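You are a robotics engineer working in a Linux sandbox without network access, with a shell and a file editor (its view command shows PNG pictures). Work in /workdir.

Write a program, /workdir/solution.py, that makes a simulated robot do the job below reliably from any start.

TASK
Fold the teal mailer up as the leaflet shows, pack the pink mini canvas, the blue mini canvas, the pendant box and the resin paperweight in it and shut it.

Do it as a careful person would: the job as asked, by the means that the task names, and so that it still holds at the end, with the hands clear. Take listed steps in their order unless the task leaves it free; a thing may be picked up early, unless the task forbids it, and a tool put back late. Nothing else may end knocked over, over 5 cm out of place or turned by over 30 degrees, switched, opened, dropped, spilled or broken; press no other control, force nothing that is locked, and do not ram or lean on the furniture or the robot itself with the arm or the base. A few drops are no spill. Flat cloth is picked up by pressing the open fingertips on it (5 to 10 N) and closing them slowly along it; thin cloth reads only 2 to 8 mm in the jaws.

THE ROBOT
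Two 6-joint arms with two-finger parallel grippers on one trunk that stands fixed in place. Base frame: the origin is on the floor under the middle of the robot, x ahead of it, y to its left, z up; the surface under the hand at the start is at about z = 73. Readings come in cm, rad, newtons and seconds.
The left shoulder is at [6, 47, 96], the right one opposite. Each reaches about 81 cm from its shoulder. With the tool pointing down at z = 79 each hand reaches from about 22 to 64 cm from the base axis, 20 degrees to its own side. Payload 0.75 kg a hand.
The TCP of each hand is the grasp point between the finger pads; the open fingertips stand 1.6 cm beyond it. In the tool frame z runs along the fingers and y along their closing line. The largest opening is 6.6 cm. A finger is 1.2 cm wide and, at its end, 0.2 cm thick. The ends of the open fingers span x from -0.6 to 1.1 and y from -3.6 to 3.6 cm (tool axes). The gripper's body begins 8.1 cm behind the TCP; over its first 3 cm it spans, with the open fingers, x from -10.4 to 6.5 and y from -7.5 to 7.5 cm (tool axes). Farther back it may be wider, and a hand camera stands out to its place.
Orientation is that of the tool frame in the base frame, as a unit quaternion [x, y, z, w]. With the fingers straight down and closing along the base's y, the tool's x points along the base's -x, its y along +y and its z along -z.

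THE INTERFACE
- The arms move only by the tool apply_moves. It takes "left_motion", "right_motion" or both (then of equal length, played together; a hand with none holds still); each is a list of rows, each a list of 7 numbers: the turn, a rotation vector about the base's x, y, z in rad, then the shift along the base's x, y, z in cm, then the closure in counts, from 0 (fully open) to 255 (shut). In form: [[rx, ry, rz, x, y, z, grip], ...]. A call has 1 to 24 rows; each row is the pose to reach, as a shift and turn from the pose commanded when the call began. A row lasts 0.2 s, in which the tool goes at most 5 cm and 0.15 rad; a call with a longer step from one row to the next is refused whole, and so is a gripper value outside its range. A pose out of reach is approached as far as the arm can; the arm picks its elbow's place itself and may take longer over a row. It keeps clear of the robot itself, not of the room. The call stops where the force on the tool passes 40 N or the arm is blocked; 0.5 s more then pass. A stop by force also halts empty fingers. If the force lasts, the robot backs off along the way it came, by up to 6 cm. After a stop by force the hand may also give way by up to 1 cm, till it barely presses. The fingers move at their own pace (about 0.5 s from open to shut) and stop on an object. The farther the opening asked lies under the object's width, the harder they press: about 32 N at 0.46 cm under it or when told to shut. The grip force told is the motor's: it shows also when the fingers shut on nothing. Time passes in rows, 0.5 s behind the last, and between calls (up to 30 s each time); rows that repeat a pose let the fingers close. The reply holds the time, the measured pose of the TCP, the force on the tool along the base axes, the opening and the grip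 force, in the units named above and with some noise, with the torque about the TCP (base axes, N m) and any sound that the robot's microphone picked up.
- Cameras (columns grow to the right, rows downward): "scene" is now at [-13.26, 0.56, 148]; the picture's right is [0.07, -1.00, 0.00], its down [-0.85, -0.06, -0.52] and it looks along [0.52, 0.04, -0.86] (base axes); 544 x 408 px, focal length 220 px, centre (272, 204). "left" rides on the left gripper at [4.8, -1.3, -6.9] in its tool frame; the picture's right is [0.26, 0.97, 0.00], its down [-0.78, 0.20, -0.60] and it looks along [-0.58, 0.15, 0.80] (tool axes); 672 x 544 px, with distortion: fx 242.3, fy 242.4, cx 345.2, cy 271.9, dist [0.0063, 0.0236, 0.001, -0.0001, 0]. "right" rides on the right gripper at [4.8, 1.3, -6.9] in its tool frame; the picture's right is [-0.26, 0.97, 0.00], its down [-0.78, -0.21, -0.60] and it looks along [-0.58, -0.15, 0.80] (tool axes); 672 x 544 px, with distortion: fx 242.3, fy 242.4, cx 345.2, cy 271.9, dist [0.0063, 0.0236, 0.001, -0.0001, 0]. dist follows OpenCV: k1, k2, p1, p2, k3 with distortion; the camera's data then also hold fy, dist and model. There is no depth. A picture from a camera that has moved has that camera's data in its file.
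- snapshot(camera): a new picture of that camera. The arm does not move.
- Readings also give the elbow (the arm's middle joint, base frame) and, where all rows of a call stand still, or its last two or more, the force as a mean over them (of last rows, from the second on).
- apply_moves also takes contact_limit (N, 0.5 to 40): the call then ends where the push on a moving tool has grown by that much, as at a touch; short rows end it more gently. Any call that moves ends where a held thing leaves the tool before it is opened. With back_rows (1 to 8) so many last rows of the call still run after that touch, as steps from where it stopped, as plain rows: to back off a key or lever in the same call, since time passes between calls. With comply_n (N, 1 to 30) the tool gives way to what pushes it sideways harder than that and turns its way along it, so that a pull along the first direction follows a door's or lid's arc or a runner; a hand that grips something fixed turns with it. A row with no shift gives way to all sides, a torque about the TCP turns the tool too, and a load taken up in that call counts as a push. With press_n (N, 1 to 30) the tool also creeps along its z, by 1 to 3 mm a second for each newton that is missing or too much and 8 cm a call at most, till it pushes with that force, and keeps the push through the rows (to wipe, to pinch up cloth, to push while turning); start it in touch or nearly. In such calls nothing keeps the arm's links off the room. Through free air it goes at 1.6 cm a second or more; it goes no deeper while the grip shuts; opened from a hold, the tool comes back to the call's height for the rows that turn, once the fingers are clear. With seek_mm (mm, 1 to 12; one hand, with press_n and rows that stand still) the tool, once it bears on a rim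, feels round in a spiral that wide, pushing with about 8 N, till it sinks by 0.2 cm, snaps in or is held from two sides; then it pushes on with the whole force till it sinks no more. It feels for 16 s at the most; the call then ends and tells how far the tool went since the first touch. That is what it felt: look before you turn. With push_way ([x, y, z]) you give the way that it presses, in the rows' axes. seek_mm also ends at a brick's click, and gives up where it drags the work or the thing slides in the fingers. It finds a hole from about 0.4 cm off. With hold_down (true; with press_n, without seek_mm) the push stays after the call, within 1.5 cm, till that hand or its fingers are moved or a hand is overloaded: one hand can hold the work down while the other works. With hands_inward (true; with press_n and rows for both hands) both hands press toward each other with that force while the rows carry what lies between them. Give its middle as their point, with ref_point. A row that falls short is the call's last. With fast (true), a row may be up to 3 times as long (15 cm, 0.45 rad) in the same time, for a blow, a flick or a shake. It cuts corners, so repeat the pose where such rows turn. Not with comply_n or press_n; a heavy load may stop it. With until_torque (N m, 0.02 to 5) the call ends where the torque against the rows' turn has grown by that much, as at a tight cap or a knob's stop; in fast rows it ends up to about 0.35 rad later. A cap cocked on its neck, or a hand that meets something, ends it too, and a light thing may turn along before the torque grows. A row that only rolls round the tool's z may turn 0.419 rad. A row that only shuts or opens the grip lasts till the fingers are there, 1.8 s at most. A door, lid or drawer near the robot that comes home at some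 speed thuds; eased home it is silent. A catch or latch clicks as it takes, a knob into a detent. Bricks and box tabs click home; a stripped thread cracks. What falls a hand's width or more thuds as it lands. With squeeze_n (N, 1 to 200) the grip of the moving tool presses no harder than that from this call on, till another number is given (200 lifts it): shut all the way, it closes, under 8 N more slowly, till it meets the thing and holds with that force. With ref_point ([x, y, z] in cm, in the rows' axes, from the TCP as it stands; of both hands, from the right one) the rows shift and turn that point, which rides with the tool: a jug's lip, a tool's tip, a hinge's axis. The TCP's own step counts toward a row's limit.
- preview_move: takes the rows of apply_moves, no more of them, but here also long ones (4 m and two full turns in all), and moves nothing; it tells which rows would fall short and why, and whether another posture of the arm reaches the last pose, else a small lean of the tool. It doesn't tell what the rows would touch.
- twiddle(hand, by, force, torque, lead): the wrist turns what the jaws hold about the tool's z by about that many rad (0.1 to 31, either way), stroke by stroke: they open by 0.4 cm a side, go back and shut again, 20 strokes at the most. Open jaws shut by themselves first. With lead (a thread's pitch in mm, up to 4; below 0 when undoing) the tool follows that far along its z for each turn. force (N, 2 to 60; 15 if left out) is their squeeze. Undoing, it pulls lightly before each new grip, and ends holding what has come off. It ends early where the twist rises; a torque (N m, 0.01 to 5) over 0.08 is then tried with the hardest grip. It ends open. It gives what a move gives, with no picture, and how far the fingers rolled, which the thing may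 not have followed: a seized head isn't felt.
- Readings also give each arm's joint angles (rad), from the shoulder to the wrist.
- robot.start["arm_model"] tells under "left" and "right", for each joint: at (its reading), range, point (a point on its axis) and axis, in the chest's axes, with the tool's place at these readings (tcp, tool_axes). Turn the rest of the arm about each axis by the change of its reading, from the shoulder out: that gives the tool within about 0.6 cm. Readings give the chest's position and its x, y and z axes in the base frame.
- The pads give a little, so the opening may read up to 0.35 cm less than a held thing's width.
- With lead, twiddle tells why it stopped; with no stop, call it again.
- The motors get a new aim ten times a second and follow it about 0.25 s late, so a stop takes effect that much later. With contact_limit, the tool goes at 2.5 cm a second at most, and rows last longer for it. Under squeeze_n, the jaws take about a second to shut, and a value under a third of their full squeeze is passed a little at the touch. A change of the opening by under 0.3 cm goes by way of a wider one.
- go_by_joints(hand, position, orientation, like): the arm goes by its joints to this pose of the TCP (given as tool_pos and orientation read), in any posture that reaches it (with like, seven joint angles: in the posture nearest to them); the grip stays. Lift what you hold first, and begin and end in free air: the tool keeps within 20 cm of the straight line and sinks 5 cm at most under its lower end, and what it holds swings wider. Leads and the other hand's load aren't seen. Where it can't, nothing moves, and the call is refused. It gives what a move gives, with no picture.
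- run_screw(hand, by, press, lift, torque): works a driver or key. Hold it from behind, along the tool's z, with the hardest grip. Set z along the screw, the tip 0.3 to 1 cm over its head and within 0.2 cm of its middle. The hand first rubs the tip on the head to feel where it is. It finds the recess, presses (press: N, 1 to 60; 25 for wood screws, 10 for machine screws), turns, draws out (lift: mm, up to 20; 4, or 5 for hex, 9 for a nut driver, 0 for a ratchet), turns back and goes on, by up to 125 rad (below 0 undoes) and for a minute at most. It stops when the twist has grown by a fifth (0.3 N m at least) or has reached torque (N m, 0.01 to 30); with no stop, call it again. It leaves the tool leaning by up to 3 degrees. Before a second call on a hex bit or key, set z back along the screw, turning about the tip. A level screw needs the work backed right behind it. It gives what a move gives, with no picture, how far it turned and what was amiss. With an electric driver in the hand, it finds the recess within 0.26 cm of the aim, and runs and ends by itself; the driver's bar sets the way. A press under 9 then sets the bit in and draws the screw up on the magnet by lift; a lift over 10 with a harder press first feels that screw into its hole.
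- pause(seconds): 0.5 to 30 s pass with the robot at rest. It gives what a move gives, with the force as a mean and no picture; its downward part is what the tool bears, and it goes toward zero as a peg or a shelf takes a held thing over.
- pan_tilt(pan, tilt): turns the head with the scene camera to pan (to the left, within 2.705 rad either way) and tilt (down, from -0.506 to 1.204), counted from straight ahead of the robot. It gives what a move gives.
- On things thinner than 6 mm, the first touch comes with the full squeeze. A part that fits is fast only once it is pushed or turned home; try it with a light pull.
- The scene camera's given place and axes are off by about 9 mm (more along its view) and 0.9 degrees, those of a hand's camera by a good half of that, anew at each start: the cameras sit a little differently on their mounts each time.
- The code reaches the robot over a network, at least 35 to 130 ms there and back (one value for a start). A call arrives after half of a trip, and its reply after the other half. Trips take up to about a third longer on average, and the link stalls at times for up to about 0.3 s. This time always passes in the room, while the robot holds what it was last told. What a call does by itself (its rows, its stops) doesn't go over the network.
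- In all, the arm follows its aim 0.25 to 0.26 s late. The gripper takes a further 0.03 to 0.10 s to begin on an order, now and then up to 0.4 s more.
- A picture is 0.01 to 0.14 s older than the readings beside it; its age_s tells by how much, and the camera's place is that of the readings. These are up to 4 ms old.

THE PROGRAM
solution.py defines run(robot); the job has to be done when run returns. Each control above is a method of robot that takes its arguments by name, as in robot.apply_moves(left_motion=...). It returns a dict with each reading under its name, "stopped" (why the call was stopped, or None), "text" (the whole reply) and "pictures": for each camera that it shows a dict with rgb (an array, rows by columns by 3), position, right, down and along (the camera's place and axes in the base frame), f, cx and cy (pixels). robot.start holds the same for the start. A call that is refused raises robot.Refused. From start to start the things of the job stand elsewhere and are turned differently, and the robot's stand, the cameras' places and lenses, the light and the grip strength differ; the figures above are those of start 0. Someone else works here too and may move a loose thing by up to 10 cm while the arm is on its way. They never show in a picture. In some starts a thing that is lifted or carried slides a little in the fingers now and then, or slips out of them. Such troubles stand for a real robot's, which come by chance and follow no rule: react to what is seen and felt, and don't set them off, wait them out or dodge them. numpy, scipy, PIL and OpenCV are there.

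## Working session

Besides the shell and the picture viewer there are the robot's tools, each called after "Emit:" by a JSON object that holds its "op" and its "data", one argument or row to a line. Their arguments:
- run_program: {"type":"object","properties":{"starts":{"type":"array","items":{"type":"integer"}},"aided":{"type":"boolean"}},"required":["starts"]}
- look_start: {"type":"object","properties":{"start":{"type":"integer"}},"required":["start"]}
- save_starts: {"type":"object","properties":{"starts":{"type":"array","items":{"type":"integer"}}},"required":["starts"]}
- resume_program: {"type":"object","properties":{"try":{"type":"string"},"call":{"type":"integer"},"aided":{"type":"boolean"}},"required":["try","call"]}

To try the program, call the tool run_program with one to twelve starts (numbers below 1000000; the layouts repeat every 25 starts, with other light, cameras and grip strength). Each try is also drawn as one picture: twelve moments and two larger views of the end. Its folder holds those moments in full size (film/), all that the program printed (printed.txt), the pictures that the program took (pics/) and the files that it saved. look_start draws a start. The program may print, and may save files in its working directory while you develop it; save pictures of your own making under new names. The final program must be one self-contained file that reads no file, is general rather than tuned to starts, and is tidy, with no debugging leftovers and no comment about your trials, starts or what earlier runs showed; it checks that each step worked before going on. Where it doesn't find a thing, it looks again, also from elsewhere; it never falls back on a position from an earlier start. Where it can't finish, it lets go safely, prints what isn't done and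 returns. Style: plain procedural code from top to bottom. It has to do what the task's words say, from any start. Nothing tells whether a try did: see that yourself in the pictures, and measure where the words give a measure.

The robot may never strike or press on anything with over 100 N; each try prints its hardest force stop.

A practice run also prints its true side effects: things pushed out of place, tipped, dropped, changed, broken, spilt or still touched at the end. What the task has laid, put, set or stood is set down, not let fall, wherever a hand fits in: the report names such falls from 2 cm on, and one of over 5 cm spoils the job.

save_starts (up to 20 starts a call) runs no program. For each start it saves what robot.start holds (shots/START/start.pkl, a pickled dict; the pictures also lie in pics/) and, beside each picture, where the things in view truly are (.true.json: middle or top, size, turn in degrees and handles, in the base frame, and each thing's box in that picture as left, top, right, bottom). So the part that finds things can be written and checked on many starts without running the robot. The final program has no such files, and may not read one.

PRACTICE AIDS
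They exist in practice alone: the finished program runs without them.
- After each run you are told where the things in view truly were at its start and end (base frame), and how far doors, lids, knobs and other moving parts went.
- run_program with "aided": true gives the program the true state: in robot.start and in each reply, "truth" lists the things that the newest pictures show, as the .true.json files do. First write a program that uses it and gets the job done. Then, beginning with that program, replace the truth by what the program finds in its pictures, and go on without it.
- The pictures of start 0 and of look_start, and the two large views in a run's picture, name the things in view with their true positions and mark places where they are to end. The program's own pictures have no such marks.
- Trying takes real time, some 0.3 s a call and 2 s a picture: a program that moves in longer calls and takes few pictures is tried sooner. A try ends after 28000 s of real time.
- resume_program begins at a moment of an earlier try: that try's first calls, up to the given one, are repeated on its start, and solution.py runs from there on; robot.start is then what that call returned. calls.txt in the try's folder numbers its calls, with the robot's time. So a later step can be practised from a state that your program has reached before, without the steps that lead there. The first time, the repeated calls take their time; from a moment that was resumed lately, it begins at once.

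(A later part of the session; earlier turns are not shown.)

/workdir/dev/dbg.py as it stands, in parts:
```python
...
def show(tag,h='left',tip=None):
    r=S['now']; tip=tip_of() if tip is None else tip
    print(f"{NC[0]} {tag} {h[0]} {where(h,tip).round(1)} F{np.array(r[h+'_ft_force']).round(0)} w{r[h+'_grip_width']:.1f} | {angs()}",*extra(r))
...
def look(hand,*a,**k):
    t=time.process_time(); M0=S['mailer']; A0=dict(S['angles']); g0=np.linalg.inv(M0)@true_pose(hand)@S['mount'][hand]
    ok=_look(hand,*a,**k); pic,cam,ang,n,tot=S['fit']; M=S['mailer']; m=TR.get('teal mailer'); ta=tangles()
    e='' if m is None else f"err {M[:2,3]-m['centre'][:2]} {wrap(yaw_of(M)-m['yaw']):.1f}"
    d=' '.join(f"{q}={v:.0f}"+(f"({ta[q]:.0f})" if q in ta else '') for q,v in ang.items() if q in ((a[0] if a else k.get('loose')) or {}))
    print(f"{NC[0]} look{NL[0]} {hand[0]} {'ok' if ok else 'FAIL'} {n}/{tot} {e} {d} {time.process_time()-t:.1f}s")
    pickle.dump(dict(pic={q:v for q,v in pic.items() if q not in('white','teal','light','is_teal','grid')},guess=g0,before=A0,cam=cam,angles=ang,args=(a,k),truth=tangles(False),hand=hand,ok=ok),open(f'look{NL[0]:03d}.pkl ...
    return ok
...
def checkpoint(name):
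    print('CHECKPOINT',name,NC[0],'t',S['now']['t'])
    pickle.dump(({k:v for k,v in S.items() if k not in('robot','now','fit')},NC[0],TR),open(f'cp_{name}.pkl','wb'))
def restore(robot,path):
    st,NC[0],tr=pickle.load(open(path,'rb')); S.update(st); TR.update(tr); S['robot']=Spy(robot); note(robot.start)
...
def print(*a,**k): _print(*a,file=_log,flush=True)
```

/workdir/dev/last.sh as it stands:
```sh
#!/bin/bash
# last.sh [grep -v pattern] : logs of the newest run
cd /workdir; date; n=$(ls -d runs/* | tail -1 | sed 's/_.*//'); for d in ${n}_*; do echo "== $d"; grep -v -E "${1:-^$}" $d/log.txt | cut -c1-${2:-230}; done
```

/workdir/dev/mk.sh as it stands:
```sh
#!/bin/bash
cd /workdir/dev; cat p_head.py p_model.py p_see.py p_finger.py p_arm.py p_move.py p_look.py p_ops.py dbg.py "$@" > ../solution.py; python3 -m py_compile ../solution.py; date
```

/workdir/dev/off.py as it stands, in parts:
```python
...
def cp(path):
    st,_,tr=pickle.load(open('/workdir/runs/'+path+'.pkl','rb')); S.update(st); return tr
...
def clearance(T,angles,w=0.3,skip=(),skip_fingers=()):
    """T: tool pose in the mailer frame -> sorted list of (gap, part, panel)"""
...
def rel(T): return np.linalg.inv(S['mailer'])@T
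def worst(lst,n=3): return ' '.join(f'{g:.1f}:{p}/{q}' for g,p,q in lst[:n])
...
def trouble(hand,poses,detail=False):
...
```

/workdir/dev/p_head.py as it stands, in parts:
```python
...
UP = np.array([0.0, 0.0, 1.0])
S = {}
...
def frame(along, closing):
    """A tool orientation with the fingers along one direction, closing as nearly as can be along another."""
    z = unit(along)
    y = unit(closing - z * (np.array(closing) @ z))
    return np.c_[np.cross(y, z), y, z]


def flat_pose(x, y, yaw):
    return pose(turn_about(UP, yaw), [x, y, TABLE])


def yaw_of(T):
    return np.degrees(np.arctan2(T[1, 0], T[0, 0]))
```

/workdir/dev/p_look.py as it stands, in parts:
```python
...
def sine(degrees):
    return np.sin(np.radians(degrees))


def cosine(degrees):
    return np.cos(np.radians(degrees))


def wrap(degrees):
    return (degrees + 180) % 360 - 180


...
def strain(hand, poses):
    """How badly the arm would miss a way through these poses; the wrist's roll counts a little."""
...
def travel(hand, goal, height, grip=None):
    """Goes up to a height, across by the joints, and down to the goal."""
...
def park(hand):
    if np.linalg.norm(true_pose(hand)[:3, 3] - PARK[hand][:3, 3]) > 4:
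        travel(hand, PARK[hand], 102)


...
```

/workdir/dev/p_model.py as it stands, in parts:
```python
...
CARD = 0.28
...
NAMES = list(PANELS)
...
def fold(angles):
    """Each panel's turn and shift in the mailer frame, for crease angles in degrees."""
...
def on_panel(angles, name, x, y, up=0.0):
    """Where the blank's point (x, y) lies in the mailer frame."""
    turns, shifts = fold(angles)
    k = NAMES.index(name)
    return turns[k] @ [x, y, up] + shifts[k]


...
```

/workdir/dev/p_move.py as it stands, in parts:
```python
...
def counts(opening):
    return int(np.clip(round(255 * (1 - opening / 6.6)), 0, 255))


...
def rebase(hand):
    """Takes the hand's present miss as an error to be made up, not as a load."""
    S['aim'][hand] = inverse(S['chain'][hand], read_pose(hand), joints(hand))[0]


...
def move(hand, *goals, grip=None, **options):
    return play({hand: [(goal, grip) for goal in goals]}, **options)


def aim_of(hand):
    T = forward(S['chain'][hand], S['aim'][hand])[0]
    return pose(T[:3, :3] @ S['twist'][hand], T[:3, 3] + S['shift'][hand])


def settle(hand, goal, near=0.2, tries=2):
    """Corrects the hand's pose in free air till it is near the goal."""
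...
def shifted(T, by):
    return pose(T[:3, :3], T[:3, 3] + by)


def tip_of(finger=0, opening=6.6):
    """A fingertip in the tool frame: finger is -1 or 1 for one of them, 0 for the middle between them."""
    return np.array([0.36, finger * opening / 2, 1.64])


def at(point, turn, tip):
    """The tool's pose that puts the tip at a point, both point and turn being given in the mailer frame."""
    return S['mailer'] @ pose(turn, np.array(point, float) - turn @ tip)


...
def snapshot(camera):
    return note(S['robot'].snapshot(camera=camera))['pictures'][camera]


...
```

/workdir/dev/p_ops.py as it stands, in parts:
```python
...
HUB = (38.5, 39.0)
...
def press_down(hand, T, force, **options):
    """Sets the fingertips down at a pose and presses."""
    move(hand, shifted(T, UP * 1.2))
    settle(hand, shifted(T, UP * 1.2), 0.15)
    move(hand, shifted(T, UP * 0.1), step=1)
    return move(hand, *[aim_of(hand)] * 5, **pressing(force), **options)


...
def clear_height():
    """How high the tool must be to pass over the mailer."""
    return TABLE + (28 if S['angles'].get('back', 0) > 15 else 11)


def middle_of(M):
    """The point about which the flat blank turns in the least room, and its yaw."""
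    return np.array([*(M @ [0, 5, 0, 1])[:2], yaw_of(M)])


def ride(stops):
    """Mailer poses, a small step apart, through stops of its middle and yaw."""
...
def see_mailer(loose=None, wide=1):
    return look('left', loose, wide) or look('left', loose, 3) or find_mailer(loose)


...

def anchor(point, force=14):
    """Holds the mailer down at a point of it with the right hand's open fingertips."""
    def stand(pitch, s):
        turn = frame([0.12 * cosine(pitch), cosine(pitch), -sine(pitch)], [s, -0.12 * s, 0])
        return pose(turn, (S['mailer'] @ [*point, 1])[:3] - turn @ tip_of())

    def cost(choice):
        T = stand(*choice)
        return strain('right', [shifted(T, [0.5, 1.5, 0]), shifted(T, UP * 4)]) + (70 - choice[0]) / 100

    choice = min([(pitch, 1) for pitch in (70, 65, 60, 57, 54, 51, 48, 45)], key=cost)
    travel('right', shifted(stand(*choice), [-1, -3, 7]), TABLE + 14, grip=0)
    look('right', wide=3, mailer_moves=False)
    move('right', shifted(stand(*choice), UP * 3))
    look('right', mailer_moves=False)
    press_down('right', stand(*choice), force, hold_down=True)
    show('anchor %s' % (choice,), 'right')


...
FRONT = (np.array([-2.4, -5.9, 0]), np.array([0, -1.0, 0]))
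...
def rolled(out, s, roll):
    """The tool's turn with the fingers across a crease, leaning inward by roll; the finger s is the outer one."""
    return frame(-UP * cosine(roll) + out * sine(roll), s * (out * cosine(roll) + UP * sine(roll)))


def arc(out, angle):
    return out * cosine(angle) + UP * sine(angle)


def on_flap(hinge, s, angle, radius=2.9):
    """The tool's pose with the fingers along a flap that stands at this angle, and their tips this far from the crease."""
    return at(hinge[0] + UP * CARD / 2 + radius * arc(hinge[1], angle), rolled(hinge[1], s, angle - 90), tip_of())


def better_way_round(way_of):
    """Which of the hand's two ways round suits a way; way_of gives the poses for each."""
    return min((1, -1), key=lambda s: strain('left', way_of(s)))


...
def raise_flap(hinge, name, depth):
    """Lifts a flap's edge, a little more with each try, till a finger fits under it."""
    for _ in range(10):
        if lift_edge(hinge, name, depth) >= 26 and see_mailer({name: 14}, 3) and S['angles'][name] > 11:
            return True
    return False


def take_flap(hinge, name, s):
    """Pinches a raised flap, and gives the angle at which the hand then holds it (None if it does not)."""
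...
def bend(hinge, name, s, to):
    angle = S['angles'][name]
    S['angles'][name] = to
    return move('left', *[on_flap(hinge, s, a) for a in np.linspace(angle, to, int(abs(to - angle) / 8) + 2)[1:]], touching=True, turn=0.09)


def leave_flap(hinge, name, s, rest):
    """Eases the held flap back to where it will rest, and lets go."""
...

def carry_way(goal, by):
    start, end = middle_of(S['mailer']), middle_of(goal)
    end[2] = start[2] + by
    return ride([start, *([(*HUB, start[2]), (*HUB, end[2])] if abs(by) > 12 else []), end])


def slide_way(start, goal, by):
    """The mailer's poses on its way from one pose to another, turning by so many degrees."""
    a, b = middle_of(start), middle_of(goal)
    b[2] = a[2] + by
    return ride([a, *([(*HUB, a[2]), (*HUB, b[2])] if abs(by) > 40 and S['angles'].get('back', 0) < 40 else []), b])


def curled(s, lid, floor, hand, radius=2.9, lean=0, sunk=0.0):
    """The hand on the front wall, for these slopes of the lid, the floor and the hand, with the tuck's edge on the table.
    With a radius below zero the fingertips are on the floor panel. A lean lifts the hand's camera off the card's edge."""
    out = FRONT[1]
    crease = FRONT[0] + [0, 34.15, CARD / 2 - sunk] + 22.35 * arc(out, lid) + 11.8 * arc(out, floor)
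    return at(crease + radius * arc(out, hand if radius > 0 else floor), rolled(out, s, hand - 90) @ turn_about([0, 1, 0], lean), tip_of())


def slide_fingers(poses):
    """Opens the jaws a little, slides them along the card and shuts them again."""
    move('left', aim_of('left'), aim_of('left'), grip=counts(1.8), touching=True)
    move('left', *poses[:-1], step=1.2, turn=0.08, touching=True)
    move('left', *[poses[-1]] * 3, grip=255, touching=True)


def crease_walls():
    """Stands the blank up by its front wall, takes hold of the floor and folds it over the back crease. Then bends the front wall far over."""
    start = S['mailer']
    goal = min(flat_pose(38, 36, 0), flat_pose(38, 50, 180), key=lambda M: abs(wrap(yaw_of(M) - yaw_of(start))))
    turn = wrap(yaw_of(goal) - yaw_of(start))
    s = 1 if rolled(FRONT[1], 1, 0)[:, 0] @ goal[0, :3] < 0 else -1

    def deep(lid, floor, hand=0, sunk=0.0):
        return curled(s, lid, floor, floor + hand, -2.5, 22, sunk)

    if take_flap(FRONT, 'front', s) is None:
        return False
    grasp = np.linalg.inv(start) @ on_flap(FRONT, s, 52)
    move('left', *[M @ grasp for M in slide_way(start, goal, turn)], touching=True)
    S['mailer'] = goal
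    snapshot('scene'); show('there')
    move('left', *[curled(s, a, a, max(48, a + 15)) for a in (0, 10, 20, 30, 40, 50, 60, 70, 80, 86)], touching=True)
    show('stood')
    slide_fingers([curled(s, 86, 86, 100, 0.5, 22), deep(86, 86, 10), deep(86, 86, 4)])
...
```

```bash
cd /workdir/dev; cp p_ops.py old_ops1.py; python3 - <<'E'
s=open('p_ops.py').read()
s=s[:s.index('def carry_way')]
s+='''def slide_way(start, goal, by):
    """The mailer's poses on its way from one pose to another, turning by so many degrees."""
    a, b = middle_of(start), middle_of(goal)
    b[2] = a[2] + by
    return ride([a, *([(*HUB, a[2]), (*HUB, b[2])] if abs(by) > 40 and S['angles'].get('back', 0) < 40 else []), b])


def fold_front(goal):
    """Takes the raised front wall, bends it far over and slides the blank by it to the goal."""
    start = S['mailer']
    by = wrap(yaw_of(goal) - yaw_of(start))

    def carried(s):
        grasp = np.linalg.inv(S['mailer']) @ on_flap(FRONT, s, 70)
        return [M @ grasp for M in slide_way(S['mailer'], goal, by)]

    s = better_way_round(lambda s: [on_flap(FRONT, s, a) for a in (32, 90, 143, 70)] + carried(s)[::3] + carried(s)[-1:])
    if take_flap(FRONT, 'front', s) is None:
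        return False
    bend(FRONT, 'front', s, 143)
    show('front')
    bend(FRONT, 'front', s, 70)
    move('left', *carried(s), touching=True)
    S['mailer'] = goal
    show('carried')
    leave_flap(FRONT, 'front', s, 72)


# ---------------------------------------------------------------- the ears
def wall_of(ear):
    return 'front' if ear[0] == 'f' else 'back'


def on_ear(ear, s, slant, wall, angle, back=0.0):
    """The tool's pose on an ear, for these angles of its wall and itself. The fingers come over its top edge, or slanted from its tip."""
    sx, sy = 1 if ear[-1] == 'R' else -1, 1 if ear[0] == 'b' else -1
    turns, shifts = fold({wall_of(ear): wall, ear: angle})
    k, out = NAMES.index(ear), np.array([sx * sine(slant), sy * cosine(slant), 0])
    return at(turns[k] @ (np.array([sx * 11.7, sy * 8.9, 0]) + back * out) + shifts[k], turns[k] @ frame(-out, s * UP), tip_of())


def stepwise(stops, size=8):
    """Points between the stops, a small step apart."""
    stops = np.array(stops, float)
    return [a + (b - a) * f for a, b in zip(stops, stops[1:]) for f in np.linspace(0, 1, int(np.abs(b - a).max() / size) + 2)[1:]]


def work_ear(ear, stops, slants):
    """Pinches an ear and takes it through these angles of its wall and itself."""
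    wall = wall_of(ear)

    def now():
        return S['angles'].get(wall, 0), S['angles'].get(ear, 0)

    s, slant = min([(s, slant) for s in (1, -1) for slant in slants],
                   key=lambda c: strain('left', [on_ear(ear, *c, *now(), 7)] + [on_ear(ear, *c, *a) for a in [now()] + stops]))
    print(ear, s, slant)
    travel('left', on_ear(ear, s, slant, *now(), 7), clear_height(), grip=counts(4.0))
    if not look('left', {ear: 8, wall: 8, 'lid': 4}, 2):
        return False
    move('left', on_ear(ear, s, slant, *now(), 4.5), on_ear(ear, s, slant, *now()))
    settle('left', on_ear(ear, s, slant, *now()))
    move('left', *[on_ear(ear, s, slant, *now())] * 3, grip=255, squeeze_n=200, touching=True)
    show('ear taken')
    for stop in stops:
        move('left', *[shifted(on_ear(ear, s, slant, *a), UP * 0.3) for a in stepwise([now(), stop])], touching=True, turn=0.09)
        S['angles'].update({wall: stop[0], ear: stop[1]})
        snapshot('scene'); show('ear at %s' % (stop,))
    move('left', aim_of('left'), aim_of('left'), grip=counts(4.0), touching=True)
    rebase('left')
    move('left', on_ear(ear, s, slant, *now(), 7))
    snapshot('scene'); show('left it')
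    return look('left', {ear: 14, wall: 14, 'lid': 4}, 2)


def fold_back():
    hinge = (np.array([9.5, 8.3, 0]), np.array([1.0, 0, 0]))
    if not raise_flap(hinge, 'bearR', 5.4):
        return False
    checkpoint('earlifted')
    s = better_way_round(lambda s: [on_flap(hinge, s, a) for a in (32, 90, 115)])
    if take_flap(hinge, 'bearR', s) is None:
        return False
    bend(hinge, 'bearR', s, 110)
    leave_flap(hinge, 'bearR', s, 55)
    show('ear up')
    checkpoint('earup')
    return work_ear('bearR', [(45, 25), (90, 0), (140, -5), (58, 0), (58, 138), (62, 72)], [50])
'''
open('p_ops.py','w').write(s)
E
cat > i1.py <<'E'
def run(robot):
    restore(robot,'/workdir/runs/029_start14/cp_lifted.pkl')
    fold_front(flat_pose(45,45.5,81)); print(see_mailer({'front':8},2)); checkpoint('front')
    print(fold_back()); checkpoint('back')
    for ear in ('bearL','fearL','fearR'):
        print(work_ear(ear,[(58,0),(58,138),(66,72)],[50] if ear[0]=='b' else [0,20,40])); checkpoint(ear)
    park('left'); snapshot('scene'); show('end')
E
./mk.sh i1.py
```

```text
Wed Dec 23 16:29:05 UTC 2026
```

Emit:
{"op": "resume_program", "data": {
  "try": "029_start14",
  "call": 48,
  "aided": true
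}}

```text
start 14: the program ran to its end; ended at 262 s after 121 calls; force stops 0; side effects: none; picture: runs/037_start14/film.png
truly, at the start (base frame, cm): teal mailer middle [38.6, 31.0, 73.1], turned -27.0 degrees; pink mini canvas middle [28.1, -7.0, 74.9], turned -15.0 degrees; teal mailer inside top [38.8, 31.3, 73.3], turned -27.0 degrees; blue mini canvas middle [36.0, -9.1, 74.9], turned -22.0 degrees; pendant box middle [31.6, 3.4, 75.0], turned -25.0 degrees; resin paperweight middle [39.5, 1.3, 75.0], turned -19.0 degrees; order board middle [33.8, -2.6, 73.5], turned -19.0 degrees; teal mailer left outer wall middle [27.3, 36.8, 73.1], turned to -0.0 degrees (shut 90.0, open 0.0); teal mailer back wall middle [42.6, 38.8, 73.1], turned to -0.0 degrees (shut 90.0, open 0.0); teal mailer front wall middle [34.6, 23.2, 73.1], turned to 0.0 degrees (shut 90.0, open 0.0); teal mailer left wall top middle [24.4, 38.3, 73.1], turned to -0.0 degrees (shut 90.0, open 0.0); teal mailer left back ear middle [31.8, 44.2, 73.1], turned to 0.0 degrees (shut 90.0, open 0.0); teal mailer left front ear middle [23.9, 28.8, 73.1], turned to -0.0 degrees (shut 90.0, open 0.0); teal mailer left inner wall middle [21.6, 39.7, 73.1], turned to 0.0 degrees (shut 90.0, open 0.0); teal mailer right outer wall middle [50.0, 25.2, 73.1], turned to -0.0 degrees (shut 90.0, open 0.0); teal mailer lid middle [46.6, 46.5, 73.1], turned to -0.0 degrees (shut 90.0, open 0.0)
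truly, at the end (base frame, cm): teal mailer middle [38.9, 39.1, 73.2], turned 90.0 degrees; pink mini canvas middle [28.1, -7.0, 74.9], turned -15.0 degrees; teal mailer inside top [38.5, 39.1, 73.3], turned 90.0 degrees; blue mini canvas middle [36.0, -9.1, 74.9], turned -22.0 degrees; pendant box middle [31.6, 3.4, 75.0], turned -25.0 degrees; resin paperweight middle [39.5, 1.3, 75.0], turned -19.0 degrees; order board middle [33.8, -2.6, 73.5], turned -19.0 degrees; teal mailer right lid wing middle [25.4, 49.9, 82.0], turned to 0.5 degrees (shut 90.0, open 0.0); teal mailer right back ear middle [33.4, 49.4, 76.8], turned to 70.2 degrees (shut 90.0, open 0.0); teal mailer tuck flap middle [19.4, 39.0, 87.5], turned to -1.0 degrees (shut 90.0, open 0.0); teal mailer right inner wall middle [38.8, 58.3, 73.2], turned to 0.4 degrees (shut 90.0, open 0.0); teal mailer lid middle [25.5, 39.0, 81.9], turned to -13.5 degrees (shut 90.0, open 0.0); teal mailer right front ear middle [44.3, 49.8, 76.8], turned to 64.2 degrees (shut 90.0, open 0.0); teal mailer right wall top middle [38.8, 55.1, 73.2], turned to 0.8 degrees (shut 90.0, open 0.0); teal mailer right outer wall middle [38.8, 51.9, 73.2], turned to -0.0 degrees (shut 90.0, open 0.0); teal mailer back wall middle [31.4, 39.1, 75.6], turned to 56.3 degrees (shut 90.0, open 0.0)
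truly, parts that move: teal mailer left outer wall turns from 90 (shut) to 0 (open) degrees: -0 at the start, -0.1 to 2.1 on the way, 2.1 at the end; teal mailer back wall turns from 90 (shut) to 0 (open) degrees: -0 at the start, -0 to 133.1 on the way, 56.3 at the end; teal mailer front wall turns from 90 (shut) to 0 (open) degrees: 0 at the start, 0 to 137.6 on the way, 56 at the end; teal mailer left wall top turns from 90 (shut) to 0 (open) degrees: -0 at the start, -0 to 0.5 on the way, 0.4 at the end; teal mailer left back ear turns from 90 (shut) to 0 (open) degrees: 0 at the start, -2.1 to 129.4 on the way, 65.7 at the end; teal mailer left front ear turns from 90 (shut) to 0 (open) degrees: -0 at the start, -2.3 to 130.1 on the way, 67 at the end; teal mailer left inner wall turns from 90 (shut) to 0 (open) degrees: 0 at the start, 0 to 0.1 on the way, 0 at the end; teal mailer right outer wall turns from 90 (shut) to 0 (open) degrees: -0 at the start, -3.5 to 1 on the way, -0 at the end
```

```bash
cd /workdir; dev/last.sh '^$' 200
```

```text
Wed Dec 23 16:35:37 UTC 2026
== runs/037_start14
50 look0 l ok 246/312 err [ 0.54 -1.07] -1.6 front=22(23) 0.1s
54 taken l [-2.4 -8.   2.4] F[-2.  0. 10.] w0.3 | [42.8, 35.2, 73.1] y-24 t0 front=42
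56 front l [-2.5 -4.1  2. ] F[-11.  -2.   8.] w0.3 | [43.4, 33.1, 73.3] y-20 t2 back=2 fearL=-2 fearR=-2 front=138
58 carried l [-3.4 -6.8  3. ] F[-17.   0.   8.] w0.2 | [44.1, 44.2, 73.2] y82 t0 front=66
62 look1 l ok 168/291 err [-0.27  0.14] -1.3 front=70(68) 0.1s
True
CHECKPOINT front 62 t 91.5
65 look2 l ok 132/183 err [-1.11 -0.37] -3.9 bearR=1(0) 0.1s
79 rolled 42 l [9.2 7.2 2.3] F[-2.  8. 21.] w5.2 | [43.8, 42.8, 73.2] y83 t0 bearR=47 front=68
83 look3 l ok 143/181 err [-0.98 -0.27] -3.3 bearR=19(19) 0.2s
CHECKPOINT earlifted 83 t 123.1
85 look4 l ok 195/281 err [-1.62 -0.3 ] -2.4 bearR=20(19) 0.1s
89 taken l [11.7  8.2  2.5] F[ 3.  7. 14.] w0.2 | [43.9, 42.0, 73.2] y85 t0 bearR=42 front=68
93 ear up l [14.2  8.5  7.3] F[ 0. -2. -8.] w4.0 | [43.8, 42.5, 73.2] y85 t0 bearR=53 front=68
CHECKPOINT earup 93 t 142.1
bearR -1 50
95 look5 l ok 136/216 err [-2.16 -1.82] -4.8 bearR=55(53) back=-1(0) lid=1(0) 0.1s
99 ear taken l [10.6  8.9  2.1] F[ -0.  -1. -10.] w0.2 | [43.8, 42.4, 73.4] y84 t1 bearR=54 front=68
101 ear at (45, 25) l [11.1  7.5  3.2] F[-9. -5.  6.] w0.6 | [44.6, 41.5, 73.5] y84 t4 back=20 bearR=34 front=68 lid=-19 tuck=-4
103 ear at (90, 0) l [11.3  5.8  3.6] F[-9. -5. 10.] w0.3 | [45.8, 42.8, 73.1] y98 t0 back=86 bearR=15 front=68 lid=-13
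105 ear at (140, -5) l [11.6  3.9  3. ] F[-17.  -5.  18.] w0.3 | [45.2, 42.2, 73.5] y97 t2 back=133 bearR=5 front=61 lid=-13 outerR=-3 topR=2
107 ear at (58, 0) l [11.4  7.6  3. ] F[4. 3. 8.] w0.2 | [42.5, 41.3, 73.2] y79 t0 back=59 bearR=-4 front=61 lid=-13
110 ear at (58, 138) l [7.6 6.  4.1] F[ 4. -6. 18.] w0.2 | [42.0, 40.5, 73.2] y82 t1 back=59 bearR=138 front=61 lid=-13
112 ear at (62, 72) l [9.9 6.  4.1] F[-14.  -1.   9.] w0.2 | [42.0, 40.4, 73.2] y81 t0 back=63 bearR=71 front=61 lid=-13
115 left it l [11.8  2.8  9.9] F[-2.  0. -7.] w4.0 | [42.0, 40.4, 73.1] y81 t0 back=63 bearR=71 front=61 lid=-13
116 look6 l ok 127/213 err [-0.69  0.13] -2.3 bearR=76(71) back=62(63) lid=-6(-13) 0.2s
True
CHECKPOINT back 116 t 179.1
bearL 1 50
119 look7 l ok 136/220 err [ 0.92 -1.53] -2.3 back=58(63) lid=-6(-13) bearL=0(-1) 0.2s
122 ear taken l [-11.7   7.4   2.6] F[-3.  7.  4.] w0.2 | [42.3, 40.1, 73.2] y81 t0 back=58 front=61 lid=-14
124 ear at (58, 0) l [-11.7   7.5   3.1] F[  5.  -8. -12.] w0.2 | [42.1, 40.4, 73.5] y82 t1 back=58 bearL=-2 front=61 lid=-14
127 ear at (58, 138) l [-8.2  6.5  3.9] F[ 7. -2. -2.] w0.2 | [41.8, 39.9, 73.7] y89 t3 back=60 bearL=129 bearR=70 front=61 lid=-14
129 ear at (66, 72) l [-10.2   5.5   3.8] F[-10.   8.   2.] w0.2 | [41.1, 39.9, 73.4] y87 t1 back=66 bearL=66 front=61 lid=-14
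132 left it l [-12.1   2.4   9.7] F[-0.  1. -7.] w4.0 | [41.1, 39.9, 73.2] y87 t0 back=63 bearL=66 front=61 lid=-14
133 look8 l ok 100/277 err [ 0.7  -0.03] -1.3 bearL=64(66) back=63(63) lid=-2(-14) 0.2s
True
CHECKPOINT bearL 133 t 206.2
fearL 1 0
136 look9 l ok 219/369 err [ 0.23 -0.14] -0.3 lid=-15(-14) front=62(61) fearL=-1(-1) 0.1s
139 ear taken l [-11.7  -7.4   2.7] F[-18.   7.   3.] w0.2 | [41.1, 39.8, 73.2] y87 t0 back=62 bearL=66 fearL=-2 front=61 lid=-14
141 ear at (58, 0) l [-11.8  -7.6   2.9] F[-21.   8.   3.] w0.2 | [41.1, 39.8, 73.3] y87 t1 back=62 bearL=66 front=56 lid=-14
144 ear at (58, 138) l [-7.9 -6.4  4.1] F[-20.   4.   5.] w0.2 | [41.4, 39.7, 73.5] y85 t2 back=60 bearL=66 fearL=130 front=50 lid=-14
146 ear at (66, 72) l [-10.1  -5.5   4.1] F[11. -4. -5.] w0.2 | [40.0, 38.8, 73.3] y93 t1 back=58 bearL=66 fearL=76 front=57 lid=-14
149 left it l [-10.4  -8.3   9.9] F[-1. -0. -6.] w4.0 | [40.0, 38.8, 73.1] y93 t0 back=58 bearL=66 fearL=68 front=57 lid=-14
150 look10 l ok 107/211 err [0.32 0.11] -1.2 fearL=66(68) front=58(57) lid=-15(-14) 0.2s
True
CHECKPOINT fearL 150 t 232.0
fearR -1 0
153 look11 l ok 153/200 err [0.03 0.33] -1.5 front=57(57) lid=-15(-14) fearR=0(0) 0.1s
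156 ear taken l [11.8 -7.5  2.9] F[-14.  -0.   6.] w0.2 | [40.3, 39.0, 73.1] y93 t0 back=58 bearR=70 fearL=67 front=58 lid=-14
158 ear at (58, 0) l [11.7 -7.6  2.9] F[18.  2. -7.] w0.2 | [40.5, 39.0, 73.1] y93 t0 back=58 bearR=70 fearL=67 front=60 lid=-14
161 ear at (58, 138) l [ 7.7 -6.1  4.1] F[-18.   1.   5.] w0.2 | [41.0, 37.1, 73.5] y104 t2 back=57 bearR=70 fearL=67 fearR=125 front=45 outerL=2
163 ear at (66, 72) l [ 9.9 -5.3  4.3] F[18. -1. -6.] w0.2 | [38.9, 39.1, 73.4] y90 t1 back=56 bearR=70 fearL=67 fearR=75 front=55 lid=-14
166 left it l [10.4 -8.  10. ] F[-1. -1. -7.] w4.0 | [38.9, 39.1, 73.2] y90 t0 back=56 bearR=70 fearL=67 fearR=64 front=56 lid=-14
167 look12 l ok 125/151 err [-0.48  0.58] -2.3 front=57(56) lid=-15(-14) fearR=65(64) 0.2s
True
CHECKPOINT fearR 167 t 258.1
169 end l [21.9  8.  30.2] F[12.  5.  5.] w4.0 | [38.9, 39.1, 73.2] y90 t0 back=56 bearR=70 fearR=64 lid=-14
```

View /workdir/runs/037_start14/film.png

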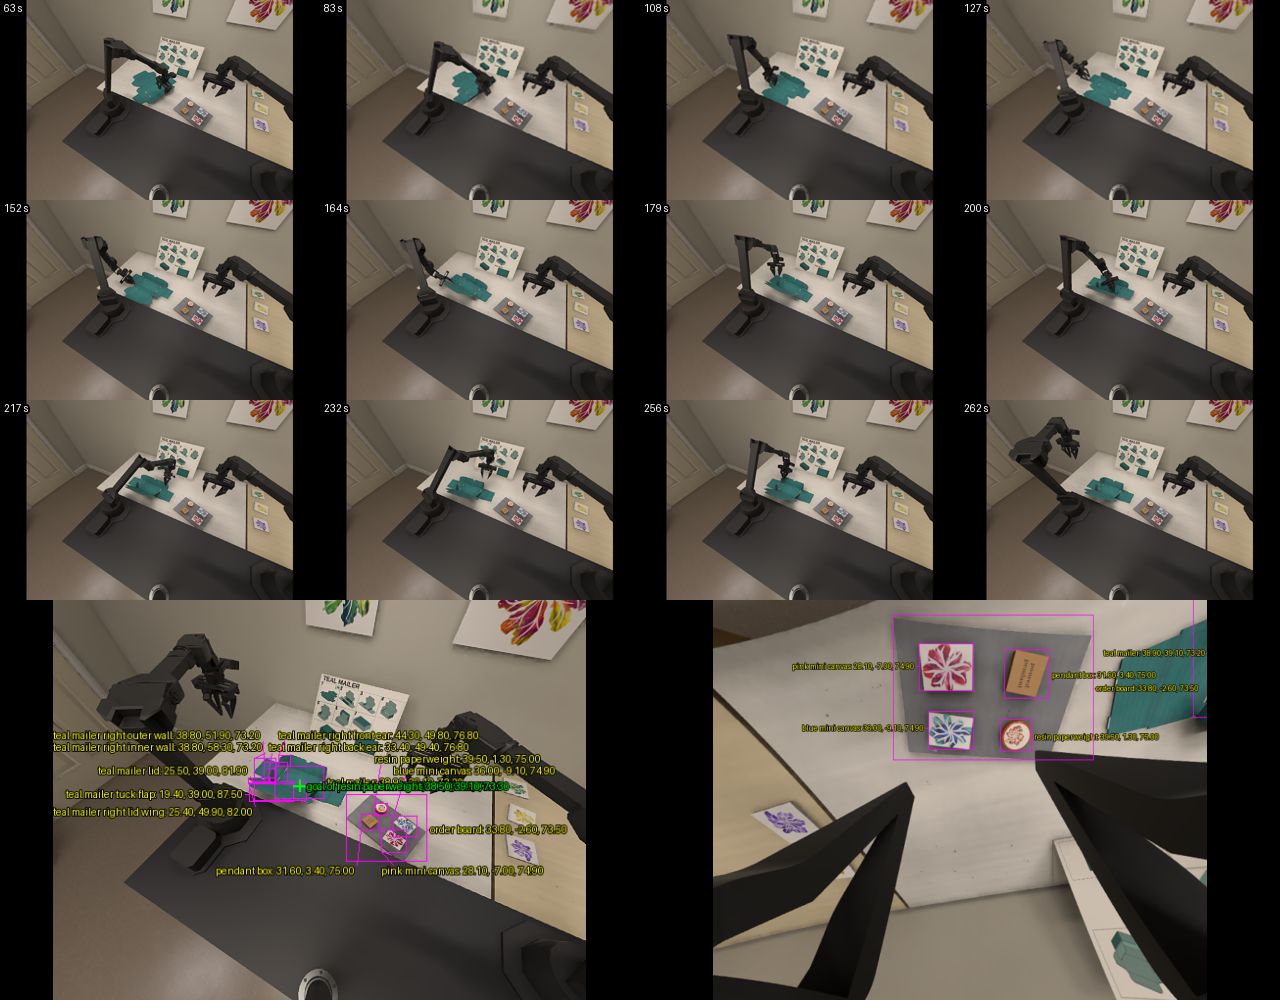

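```bash
cd /workdir/dev
cat >> p_ops.py <<'E'


def carry(goal, by=None):
    """Slides the mailer by its standing front wall."""
    by = wrap(yaw_of(goal) - yaw_of(S['mailer'])) if by is None else by
    rest = S['angles']['front']

    def carried(s):
        grasp = np.linalg.inv(S['mailer']) @ on_flap(FRONT, s, max(rest, 52))
        return [M @ grasp for M in slide_way(S['mailer'], goal, by)]

    s = better_way_round(lambda s: [on_flap(FRONT, s, rest, 8.5)] + carried(s)[::3] + carried(s)[-1:])
    if take_flap(FRONT, 'front', s) is None:
        return False
    move('left', *carried(s), touching=True)
    S['mailer'] = goal
    leave_flap(FRONT, 'front', s, rest)
    return see_mailer({'front': 8}, 2)


# ---------------------------------------------------------------- the side walls
def outward(side):
    return np.array([1.0 if side == 'R' else -1.0, 0, 0])


def side_angles(side, outer, roll):
    return {'outer' + side: outer, 'top' + side: roll / 2, 'inner' + side: roll / 2}


def side_point(side, outer, roll, x, up=0.0):
    """The point of a side's inner wall that lay at x in the flat blank."""
    return on_panel(side_angles(side, outer, roll), 'inner' + side, x * outward(side)[0], 0, up)


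def on_side(side, s, outer, roll, x=18.9):
    return at(side_point(side, outer, roll, x), rolled(outward(side), s, outer + roll - 90), tip_of())
E
cat > t13.py <<'E'
exec(open('off.py').read())
cp('037_start14/cp_fearR')
base={'front':58,'back':58,'lid':-10,'fearL':68,'fearR':68,'bearL':68,'bearR':68}
for side,M in (('R',flat_pose(37.5,34.5,90)),('L',flat_pose(38,24,-90))):
    S['mailer']=M; out=outward(side)
    for s in (1,-1):
        print(side,s)
        spot=out*15.4
        P=[at(spot,rolled(out,s,r),tip_of(-s,5.2)) for r in (0,26,42)]
        print(' lift',round(trouble('left',P),1),[worst(clearance(rel(T),base,5.2,skip_fingers=('outer'+side,'top'+side,'inner'+side))[2:],2) for T in P])
        path=[(0,32),(0,90),(0,140),(0,64),(40,64),(80,64)]
        P=[on_side(side,s,*a) for a in path]
        print(' pinch',round(trouble('left',P),1))
        for a,T in zip(path,P): print('   ',a,worst(clearance(rel(T),{**base,**side_angles(side,*a)},0.3,skip_fingers=('inner'+side,'top'+side)),4))
        P=[at(out*x+UP*z,rolled(out,s,r),tip_of(-s)) for x,z,r in ((14,10,55),(6,7,55),(6,4,25),(6.5,2.5,0))]
        print(' ceiling',round(trouble('left',P),1))
        for T in P: print('   ',worst(clearance(rel(T),{**base,**side_angles(side,90,180),'fear'+side:90,'bear'+side:90},6.6),4))
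E
python3 t13.py
```

```text
R 1
 lift 0.0 ['1.9:f-/bearR 1.9:f-/fearR', '0.6:f-/fearR 1.6:cube/bearR', '0.5:f-/fearR 0.8:cube/bearR']
 pinch 0.0
    (0, 32) 0.5:rail/table 1.4:f+/table 1.8:f-/table 2.1:cube/innerR
    (0, 90) 2.1:cube/innerR 2.1:rail/innerR 2.1:wrist/innerR 2.2:box/innerR
    (0, 140) 0.9:f-/bearR 1.2:f+/bearR 1.2:f-/fearR 1.5:f+/fearR
    (0, 64) 2.1:cube/innerR 2.1:rail/innerR 2.1:wrist/innerR 2.2:box/innerR
    (40, 64) 2.1:cube/innerR 2.1:rail/innerR 2.1:wrist/innerR 2.2:box/innerR
    (80, 64) 2.1:cube/innerR 2.1:rail/innerR 2.1:wrist/innerR 2.2:box/innerR
 ceiling 0.0
    4.5:f-/outerR 4.5:f-/topR 4.6:box/fearR 4.7:f-/bearR
    3.2:f-/innerR 3.2:f-/topR 3.7:box/front 3.8:f-/outerR
    2.2:f+/outerR 2.2:f+/topR 2.8:f+/innerR 3.0:f-/innerR
    2.2:f-/floor 2.5:f+/table 2.5:f-/innerR 2.5:f-/table
R -1
 lift 9.3 ['1.9:f+/bearR 1.9:f+/fearR', '0.6:f+/bearR 1.7:cube/fearR', '0.5:f+/bearR 0.8:box/lid']
 pinch 12.3
    (0, 32) 0.5:rail/table 1.4:f-/table 1.8:f+/table 2.1:cube/innerR
    (0, 90) 2.1:cube/innerR 2.1:rail/innerR 2.1:wrist/innerR 2.2:box/innerR
    (0, 140) 0.3:box/lid 0.8:f+/fearR 1.2:f+/bearR 1.2:f-/fearR
    (0, 64) 2.1:cube/innerR 2.1:rail/innerR 2.1:wrist/innerR 2.2:box/innerR
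    (40, 64) 2.1:cube/innerR 2.1:rail/innerR 2.1:wrist/innerR 2.2:box/innerR
    (80, 64) 2.1:cube/innerR 2.1:rail/innerR 2.1:wrist/innerR 2.2:box/innerR
 ceiling 1.2
    4.5:f+/outerR 4.5:f+/topR 4.7:f+/fearR 4.7:f+/innerR
    3.2:f+/innerR 3.2:f+/topR 3.8:f+/outerR 4.3:f+/bearR
    2.2:f-/outerR 2.2:f-/topR 2.8:f-/innerR 3.0:f+/innerR
    2.2:f+/floor 2.5:f+/innerR 2.5:f+/table 2.5:f-/table
L 1
 lift 0.0 ['1.9:f-/fearL 2.0:f-/bearL', '0.7:f-/bearL 1.7:cube/fearL', '0.6:f-/bearL 0.8:box/lid']
 pinch 0.0
    (0, 32) 0.5:rail/table 1.4:f+/table 1.8:f-/table 2.1:cube/innerL
    (0, 90) 2.1:cube/innerL 2.1:wrist/innerL 2.2:rail/innerL 2.3:box/innerL
    (0, 140) 0.3:box/lid 0.9:f-/fearL 1.3:f+/fearL 1.3:f-/bearL
    (0, 64) 2.1:cube/innerL 2.1:wrist/innerL 2.2:rail/innerL 2.3:box/innerL
    (40, 64) 2.1:cube/innerL 2.1:wrist/innerL 2.2:rail/innerL 2.3:box/innerL
    (80, 64) 2.1:cube/innerL 2.1:wrist/innerL 2.2:rail/innerL 2.3:box/innerL
 ceiling 0.0
    4.5:f-/topL 4.6:f-/innerL 4.6:f-/outerL 4.8:f-/fearL
    3.2:f-/innerL 3.3:f-/topL 3.8:f-/outerL 4.3:f-/bearL
    2.2:f+/outerL 2.2:f+/topL 2.8:f+/innerL 3.0:f-/innerL
    2.2:f-/floor 2.5:f+/table 2.5:f-/innerL 2.5:f-/table
L -1
 lift 0.4 ['1.9:f+/bearL 2.0:f+/fearL', '0.7:f+/fearL 1.7:cube/bearL', '0.6:f+/fearL 0.8:cube/bearL']
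 pinch 5.9
    (0, 32) 0.5:rail/table 1.4:f-/table 1.8:f+/table 2.1:cube/innerL
    (0, 90) 2.1:cube/innerL 2.1:wrist/innerL 2.2:rail/innerL 2.3:box/innerL
    (0, 140) 0.9:f+/bearL 1.2:f+/fearL 1.3:f-/bearL 1.6:f-/fearL
    (0, 64) 2.1:cube/innerL 2.1:wrist/innerL 2.2:rail/innerL 2.3:box/innerL
    (40, 64) 2.1:cube/innerL 2.1:wrist/innerL 2.2:rail/innerL 2.3:box/innerL
    (80, 64) 2.1:cube/innerL 2.1:wrist/innerL 2.2:rail/innerL 2.3:box/innerL
 ceiling 0.0
    4.5:f+/topL 4.6:box/fearL 4.6:f+/innerL 4.6:f+/outerL
    3.2:f+/innerL 3.3:f+/topL 3.7:box/front 3.8:f+/outerL
    2.2:f-/outerL 2.2:f-/topL 2.8:f-/innerL 3.0:f+/innerL
    2.2:f+/floor 2.5:f+/innerL 2.5:f+/table 2.5:f-/table
```

```bash
cd /workdir/dev; python3 - <<'E'
s=open('p_ops.py').read()
s=s.replace("def anchor(point, force=14):","def anchor(point):")
s=s.replace("""    press_down('right', stand(*choice), force, hold_down=True)
""","""    move('right', shifted(stand(*choice), UP * 1.2))
    settle('right', shifted(stand(*choice), UP * 1.2), 0.15)
    show('above', 'right')
    move('right', shifted(stand(*choice), -UP * 1.2), step=1, touching=True)
""")
s+='''

def roll_of(side):
    return S['angles'].get('top' + side, 0) + S['angles'].get('inner' + side, 0)


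def side_doubts(side, doubt=8):
    return {'outer' + side: doubt, 'top' + side: 8, 'inner' + side: doubt}


def raise_side(side):
    """Creases the inner wall and stands the outer wall up."""
    out, name = outward(side), 'inner' + side
    hinge = (out * 16.0, out)
    if not raise_flap(hinge, name, 5.75):
        return False
    checkpoint('sidelifted')
    stops = [(0, 45), (0, 140), (0, 66), (78, 66), (40, 64)]
    s = better_way_round(lambda s: [on_side(side, s, *a) for a in [(0, 32)] + stops])
    if take_flap(hinge, name, s) is None:
        return False
    for a, b in zip(stops, stops[1:]):
        move('left', *[on_side(side, s, *c) for c in stepwise([a, b])], touching=True, turn=0.09)
        snapshot('scene'); show('side at %s' % (b,)); show('', 'right')
    move('left', aim_of('left'), aim_of('left'), grip=counts(4.0), touching=True)
    rebase('left')
    move('left', on_side(side, s, *stops[-1], 26))
    S['angles'].update(side_angles(side, *stops[-1]))
    return look('left', side_doubts(side), 2)


def roll_side(side):
    """Pushes the inner wall over with the back of a finger, then squeezes the double wall."""
    out = outward(side)
    outer, roll = S['angles']['outer' + side], roll_of(side)

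    def ceiling(s, outer, roll, gap=0.0):
        return at(side_point(side, outer, roll, 21.9) + 2.0 * arc(out, -13) + UP * (0.25 + gap), rolled(out, s, 55), tip_of(-s))

    def pushing(s, roll):
        return at(side_point(side, 90, roll, 20.0, -0.3), rolled(out, s, np.interp(roll, (85, 150), (55, 0))), tip_of(-s))

    s = better_way_round(lambda s: [ceiling(s, outer, roll, 2), pushing(s, 85), pushing(s, 150)])
    move('left', shifted(ceiling(s, outer, roll, 5), -out * 2), ceiling(s, outer, roll, 1.5), grip=0)
    settle('left', ceiling(s, outer, roll, 1.5))
    snapshot('left'); show('over')
    move('left', *[ceiling(s, *a) for a in [(outer, roll)] + stepwise([(outer, roll), (85, 72), (90, 80)])], touching=True, step=1.5)
    snapshot('left'); snapshot('scene'); show('ceiling')
    move('left', *[pushing(s, a) for a in range(85, 121, 7)], touching=True, turn=0.09)
    snapshot('left'); snapshot('scene'); show('120')
    move('left', *[pushing(s, a) for a in range(126, 151, 6)], touching=True, turn=0.09)
    snapshot('left'); snapshot('scene'); show('150')
    checkpoint('straddle')
    middle = at(out * 9.48 + UP * 2.0, rolled(out, s, 0), tip_of())
    move('left', middle, middle, middle, middle, grip=255, squeeze_n=14, touching=True)
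    snapshot('left'); snapshot('scene'); show('squeezed')
    move('left', middle, middle, grip=counts(4), squeeze_n=200, touching=True)
    rebase('left')
    move('left', shifted(middle, UP * 9))
    snapshot('left'); snapshot('scene'); show('off')
'''
open('p_ops.py','w').write(s)
E
cat > i2.py <<'E'
def run(robot):
    restore(robot,'/workdir/runs/037_start14/cp_fearR.pkl')
    print(carry(flat_pose(37.5,34.7,90))); checkpoint('placed')
    anchor((-20.6,0,CARD)); checkpoint('anchored')
    print(raise_side('R')); checkpoint('sideup')
    roll_side('R')
E
./mk.sh i2.py
```

```text
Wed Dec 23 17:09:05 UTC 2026
```

Emit:
{"op": "resume_program", "data": {
  "try": "037_start14",
  "call": 167,
  "aided": true
}}

```text
start 14: the program ran to its end; ended at 374 s after 96 calls; force stops 0; side effects: none; picture: runs/038_start14/film.png
truly, at the start (base frame, cm): teal mailer middle [38.6, 31.0, 73.1], turned -27.0 degrees; pink mini canvas middle [28.1, -7.0, 74.9], turned -15.0 degrees; teal mailer inside top [38.8, 31.3, 73.3], turned -27.0 degrees; blue mini canvas middle [36.0, -9.1, 74.9], turned -22.0 degrees; pendant box middle [31.6, 3.4, 75.0], turned -25.0 degrees; resin paperweight middle [39.5, 1.3, 75.0], turned -19.0 degrees; order board middle [33.8, -2.6, 73.5], turned -19.0 degrees; teal mailer left outer wall middle [27.3, 36.8, 73.1], turned to -0.0 degrees (shut 90.0, open 0.0); teal mailer back wall middle [42.6, 38.8, 73.1], turned to -0.0 degrees (shut 90.0, open 0.0); teal mailer front wall middle [34.6, 23.2, 73.1], turned to 0.0 degrees (shut 90.0, open 0.0); teal mailer left wall top middle [24.4, 38.3, 73.1], turned to -0.0 degrees (shut 90.0, open 0.0); teal mailer left back ear middle [31.8, 44.2, 73.1], turned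 to 0.0 degrees (shut 90.0, open 0.0); teal mailer left front ear middle [23.9, 28.8, 73.1], turned to -0.0 degrees (shut 90.0, open 0.0); teal mailer left inner wall middle [21.6, 39.7, 73.1], turned to 0.0 degrees (shut 90.0, open 0.0); teal mailer right outer wall middle [50.0, 25.2, 73.1], turned to -0.0 degrees (shut 90.0, open 0.0); teal mailer lid middle [46.6, 46.5, 73.1], turned to -0.0 degrees (shut 90.0, open 0.0)
truly, at the end (base frame, cm): teal mailer middle [36.1, 31.4, 73.2], turned 94.0 degrees; pink mini canvas middle [28.0, -9.4, 74.9], turned -13.0 degrees; teal mailer inside top [35.7, 31.4, 73.3], turned 94.0 degrees; blue mini canvas middle [35.9, -11.2, 74.9], turned -19.0 degrees; pendant box middle [31.2, 1.1, 75.0], turned -23.0 degrees; resin paperweight middle [39.6, 1.7, 75.0], turned -20.0 degrees; teal mailer left inner wall middle [37.4, 12.3, 73.2], turned to 0.7 degrees (shut 90.0, open 0.0); teal mailer left wall top middle [37.1, 15.5, 73.2], turned to 0.5 degrees (shut 90.0, open 0.0); teal mailer left outer wall middle [36.9, 18.7, 73.2], turned to -0.0 degrees (shut 90.0, open 0.0); teal mailer left front ear middle [41.8, 21.3, 76.7], turned to 66.9 degrees (shut 90.0, open 0.0); teal mailer right inner wall middle [35.0, 47.7, 78.1], turned to 62.1 degrees (shut 90.0, open 0.0); teal mailer right front ear middle [40.4, 42.4, 76.7], turned to 64.0 degrees (shut 90.0, open 0.0); teal mailer left back ear middle [31.2, 20.5, 76.8], turned to 65.4 degrees (shut 90.0, open 0.0); teal mailer right back ear middle [29.9, 41.4, 76.8], turned to 70.3 degrees (shut 90.0, open 0.0); teal mailer right outer wall middle [35.2, 44.0, 74.1], turned to 19.1 degrees (shut 90.0, open 0.0); teal mailer right wall top middle [35.0, 47.0, 75.2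], turned to 1.2 degrees (shut 90.0, open 0.0)
truly, parts that move: teal mailer left outer wall turns from 90 (shut) to 0 (open) degrees: -0 at the start, -0.3 to 2.4 on the way, -0 at the end; teal mailer back wall turns from 90 (shut) to 0 (open) degrees: -0 at the start, -0 to 133.1 on the way, 55.7 at the end; teal mailer front wall turns from 90 (shut) to 0 (open) degrees: 0 at the start, 0 to 137.6 on the way, 57.6 at the end; teal mailer left wall top turns from 90 (shut) to 0 (open) degrees: -0 at the start, -0.2 to 1.5 on the way, 0.5 at the end; teal mailer left back ear turns from 90 (shut) to 0 (open) degrees: 0 at the start, -2.1 to 129.4 on the way, 65.4 at the end; teal mailer left front ear turns from 90 (shut) to 0 (open) degrees: -0 at the start, -2.3 to 130.1 on the way, 66.9 at the end; teal mailer left inner wall turns from 90 (shut) to 0 (open) degrees: 0 at the start, 0 to 1.6 on the way, 0.7 at the end; teal mailer right outer wall turns from 90 (shut) to 0 (open) degrees: -0 at the start, -3.5 to 57.5 on the way, 19.1 at the end
```

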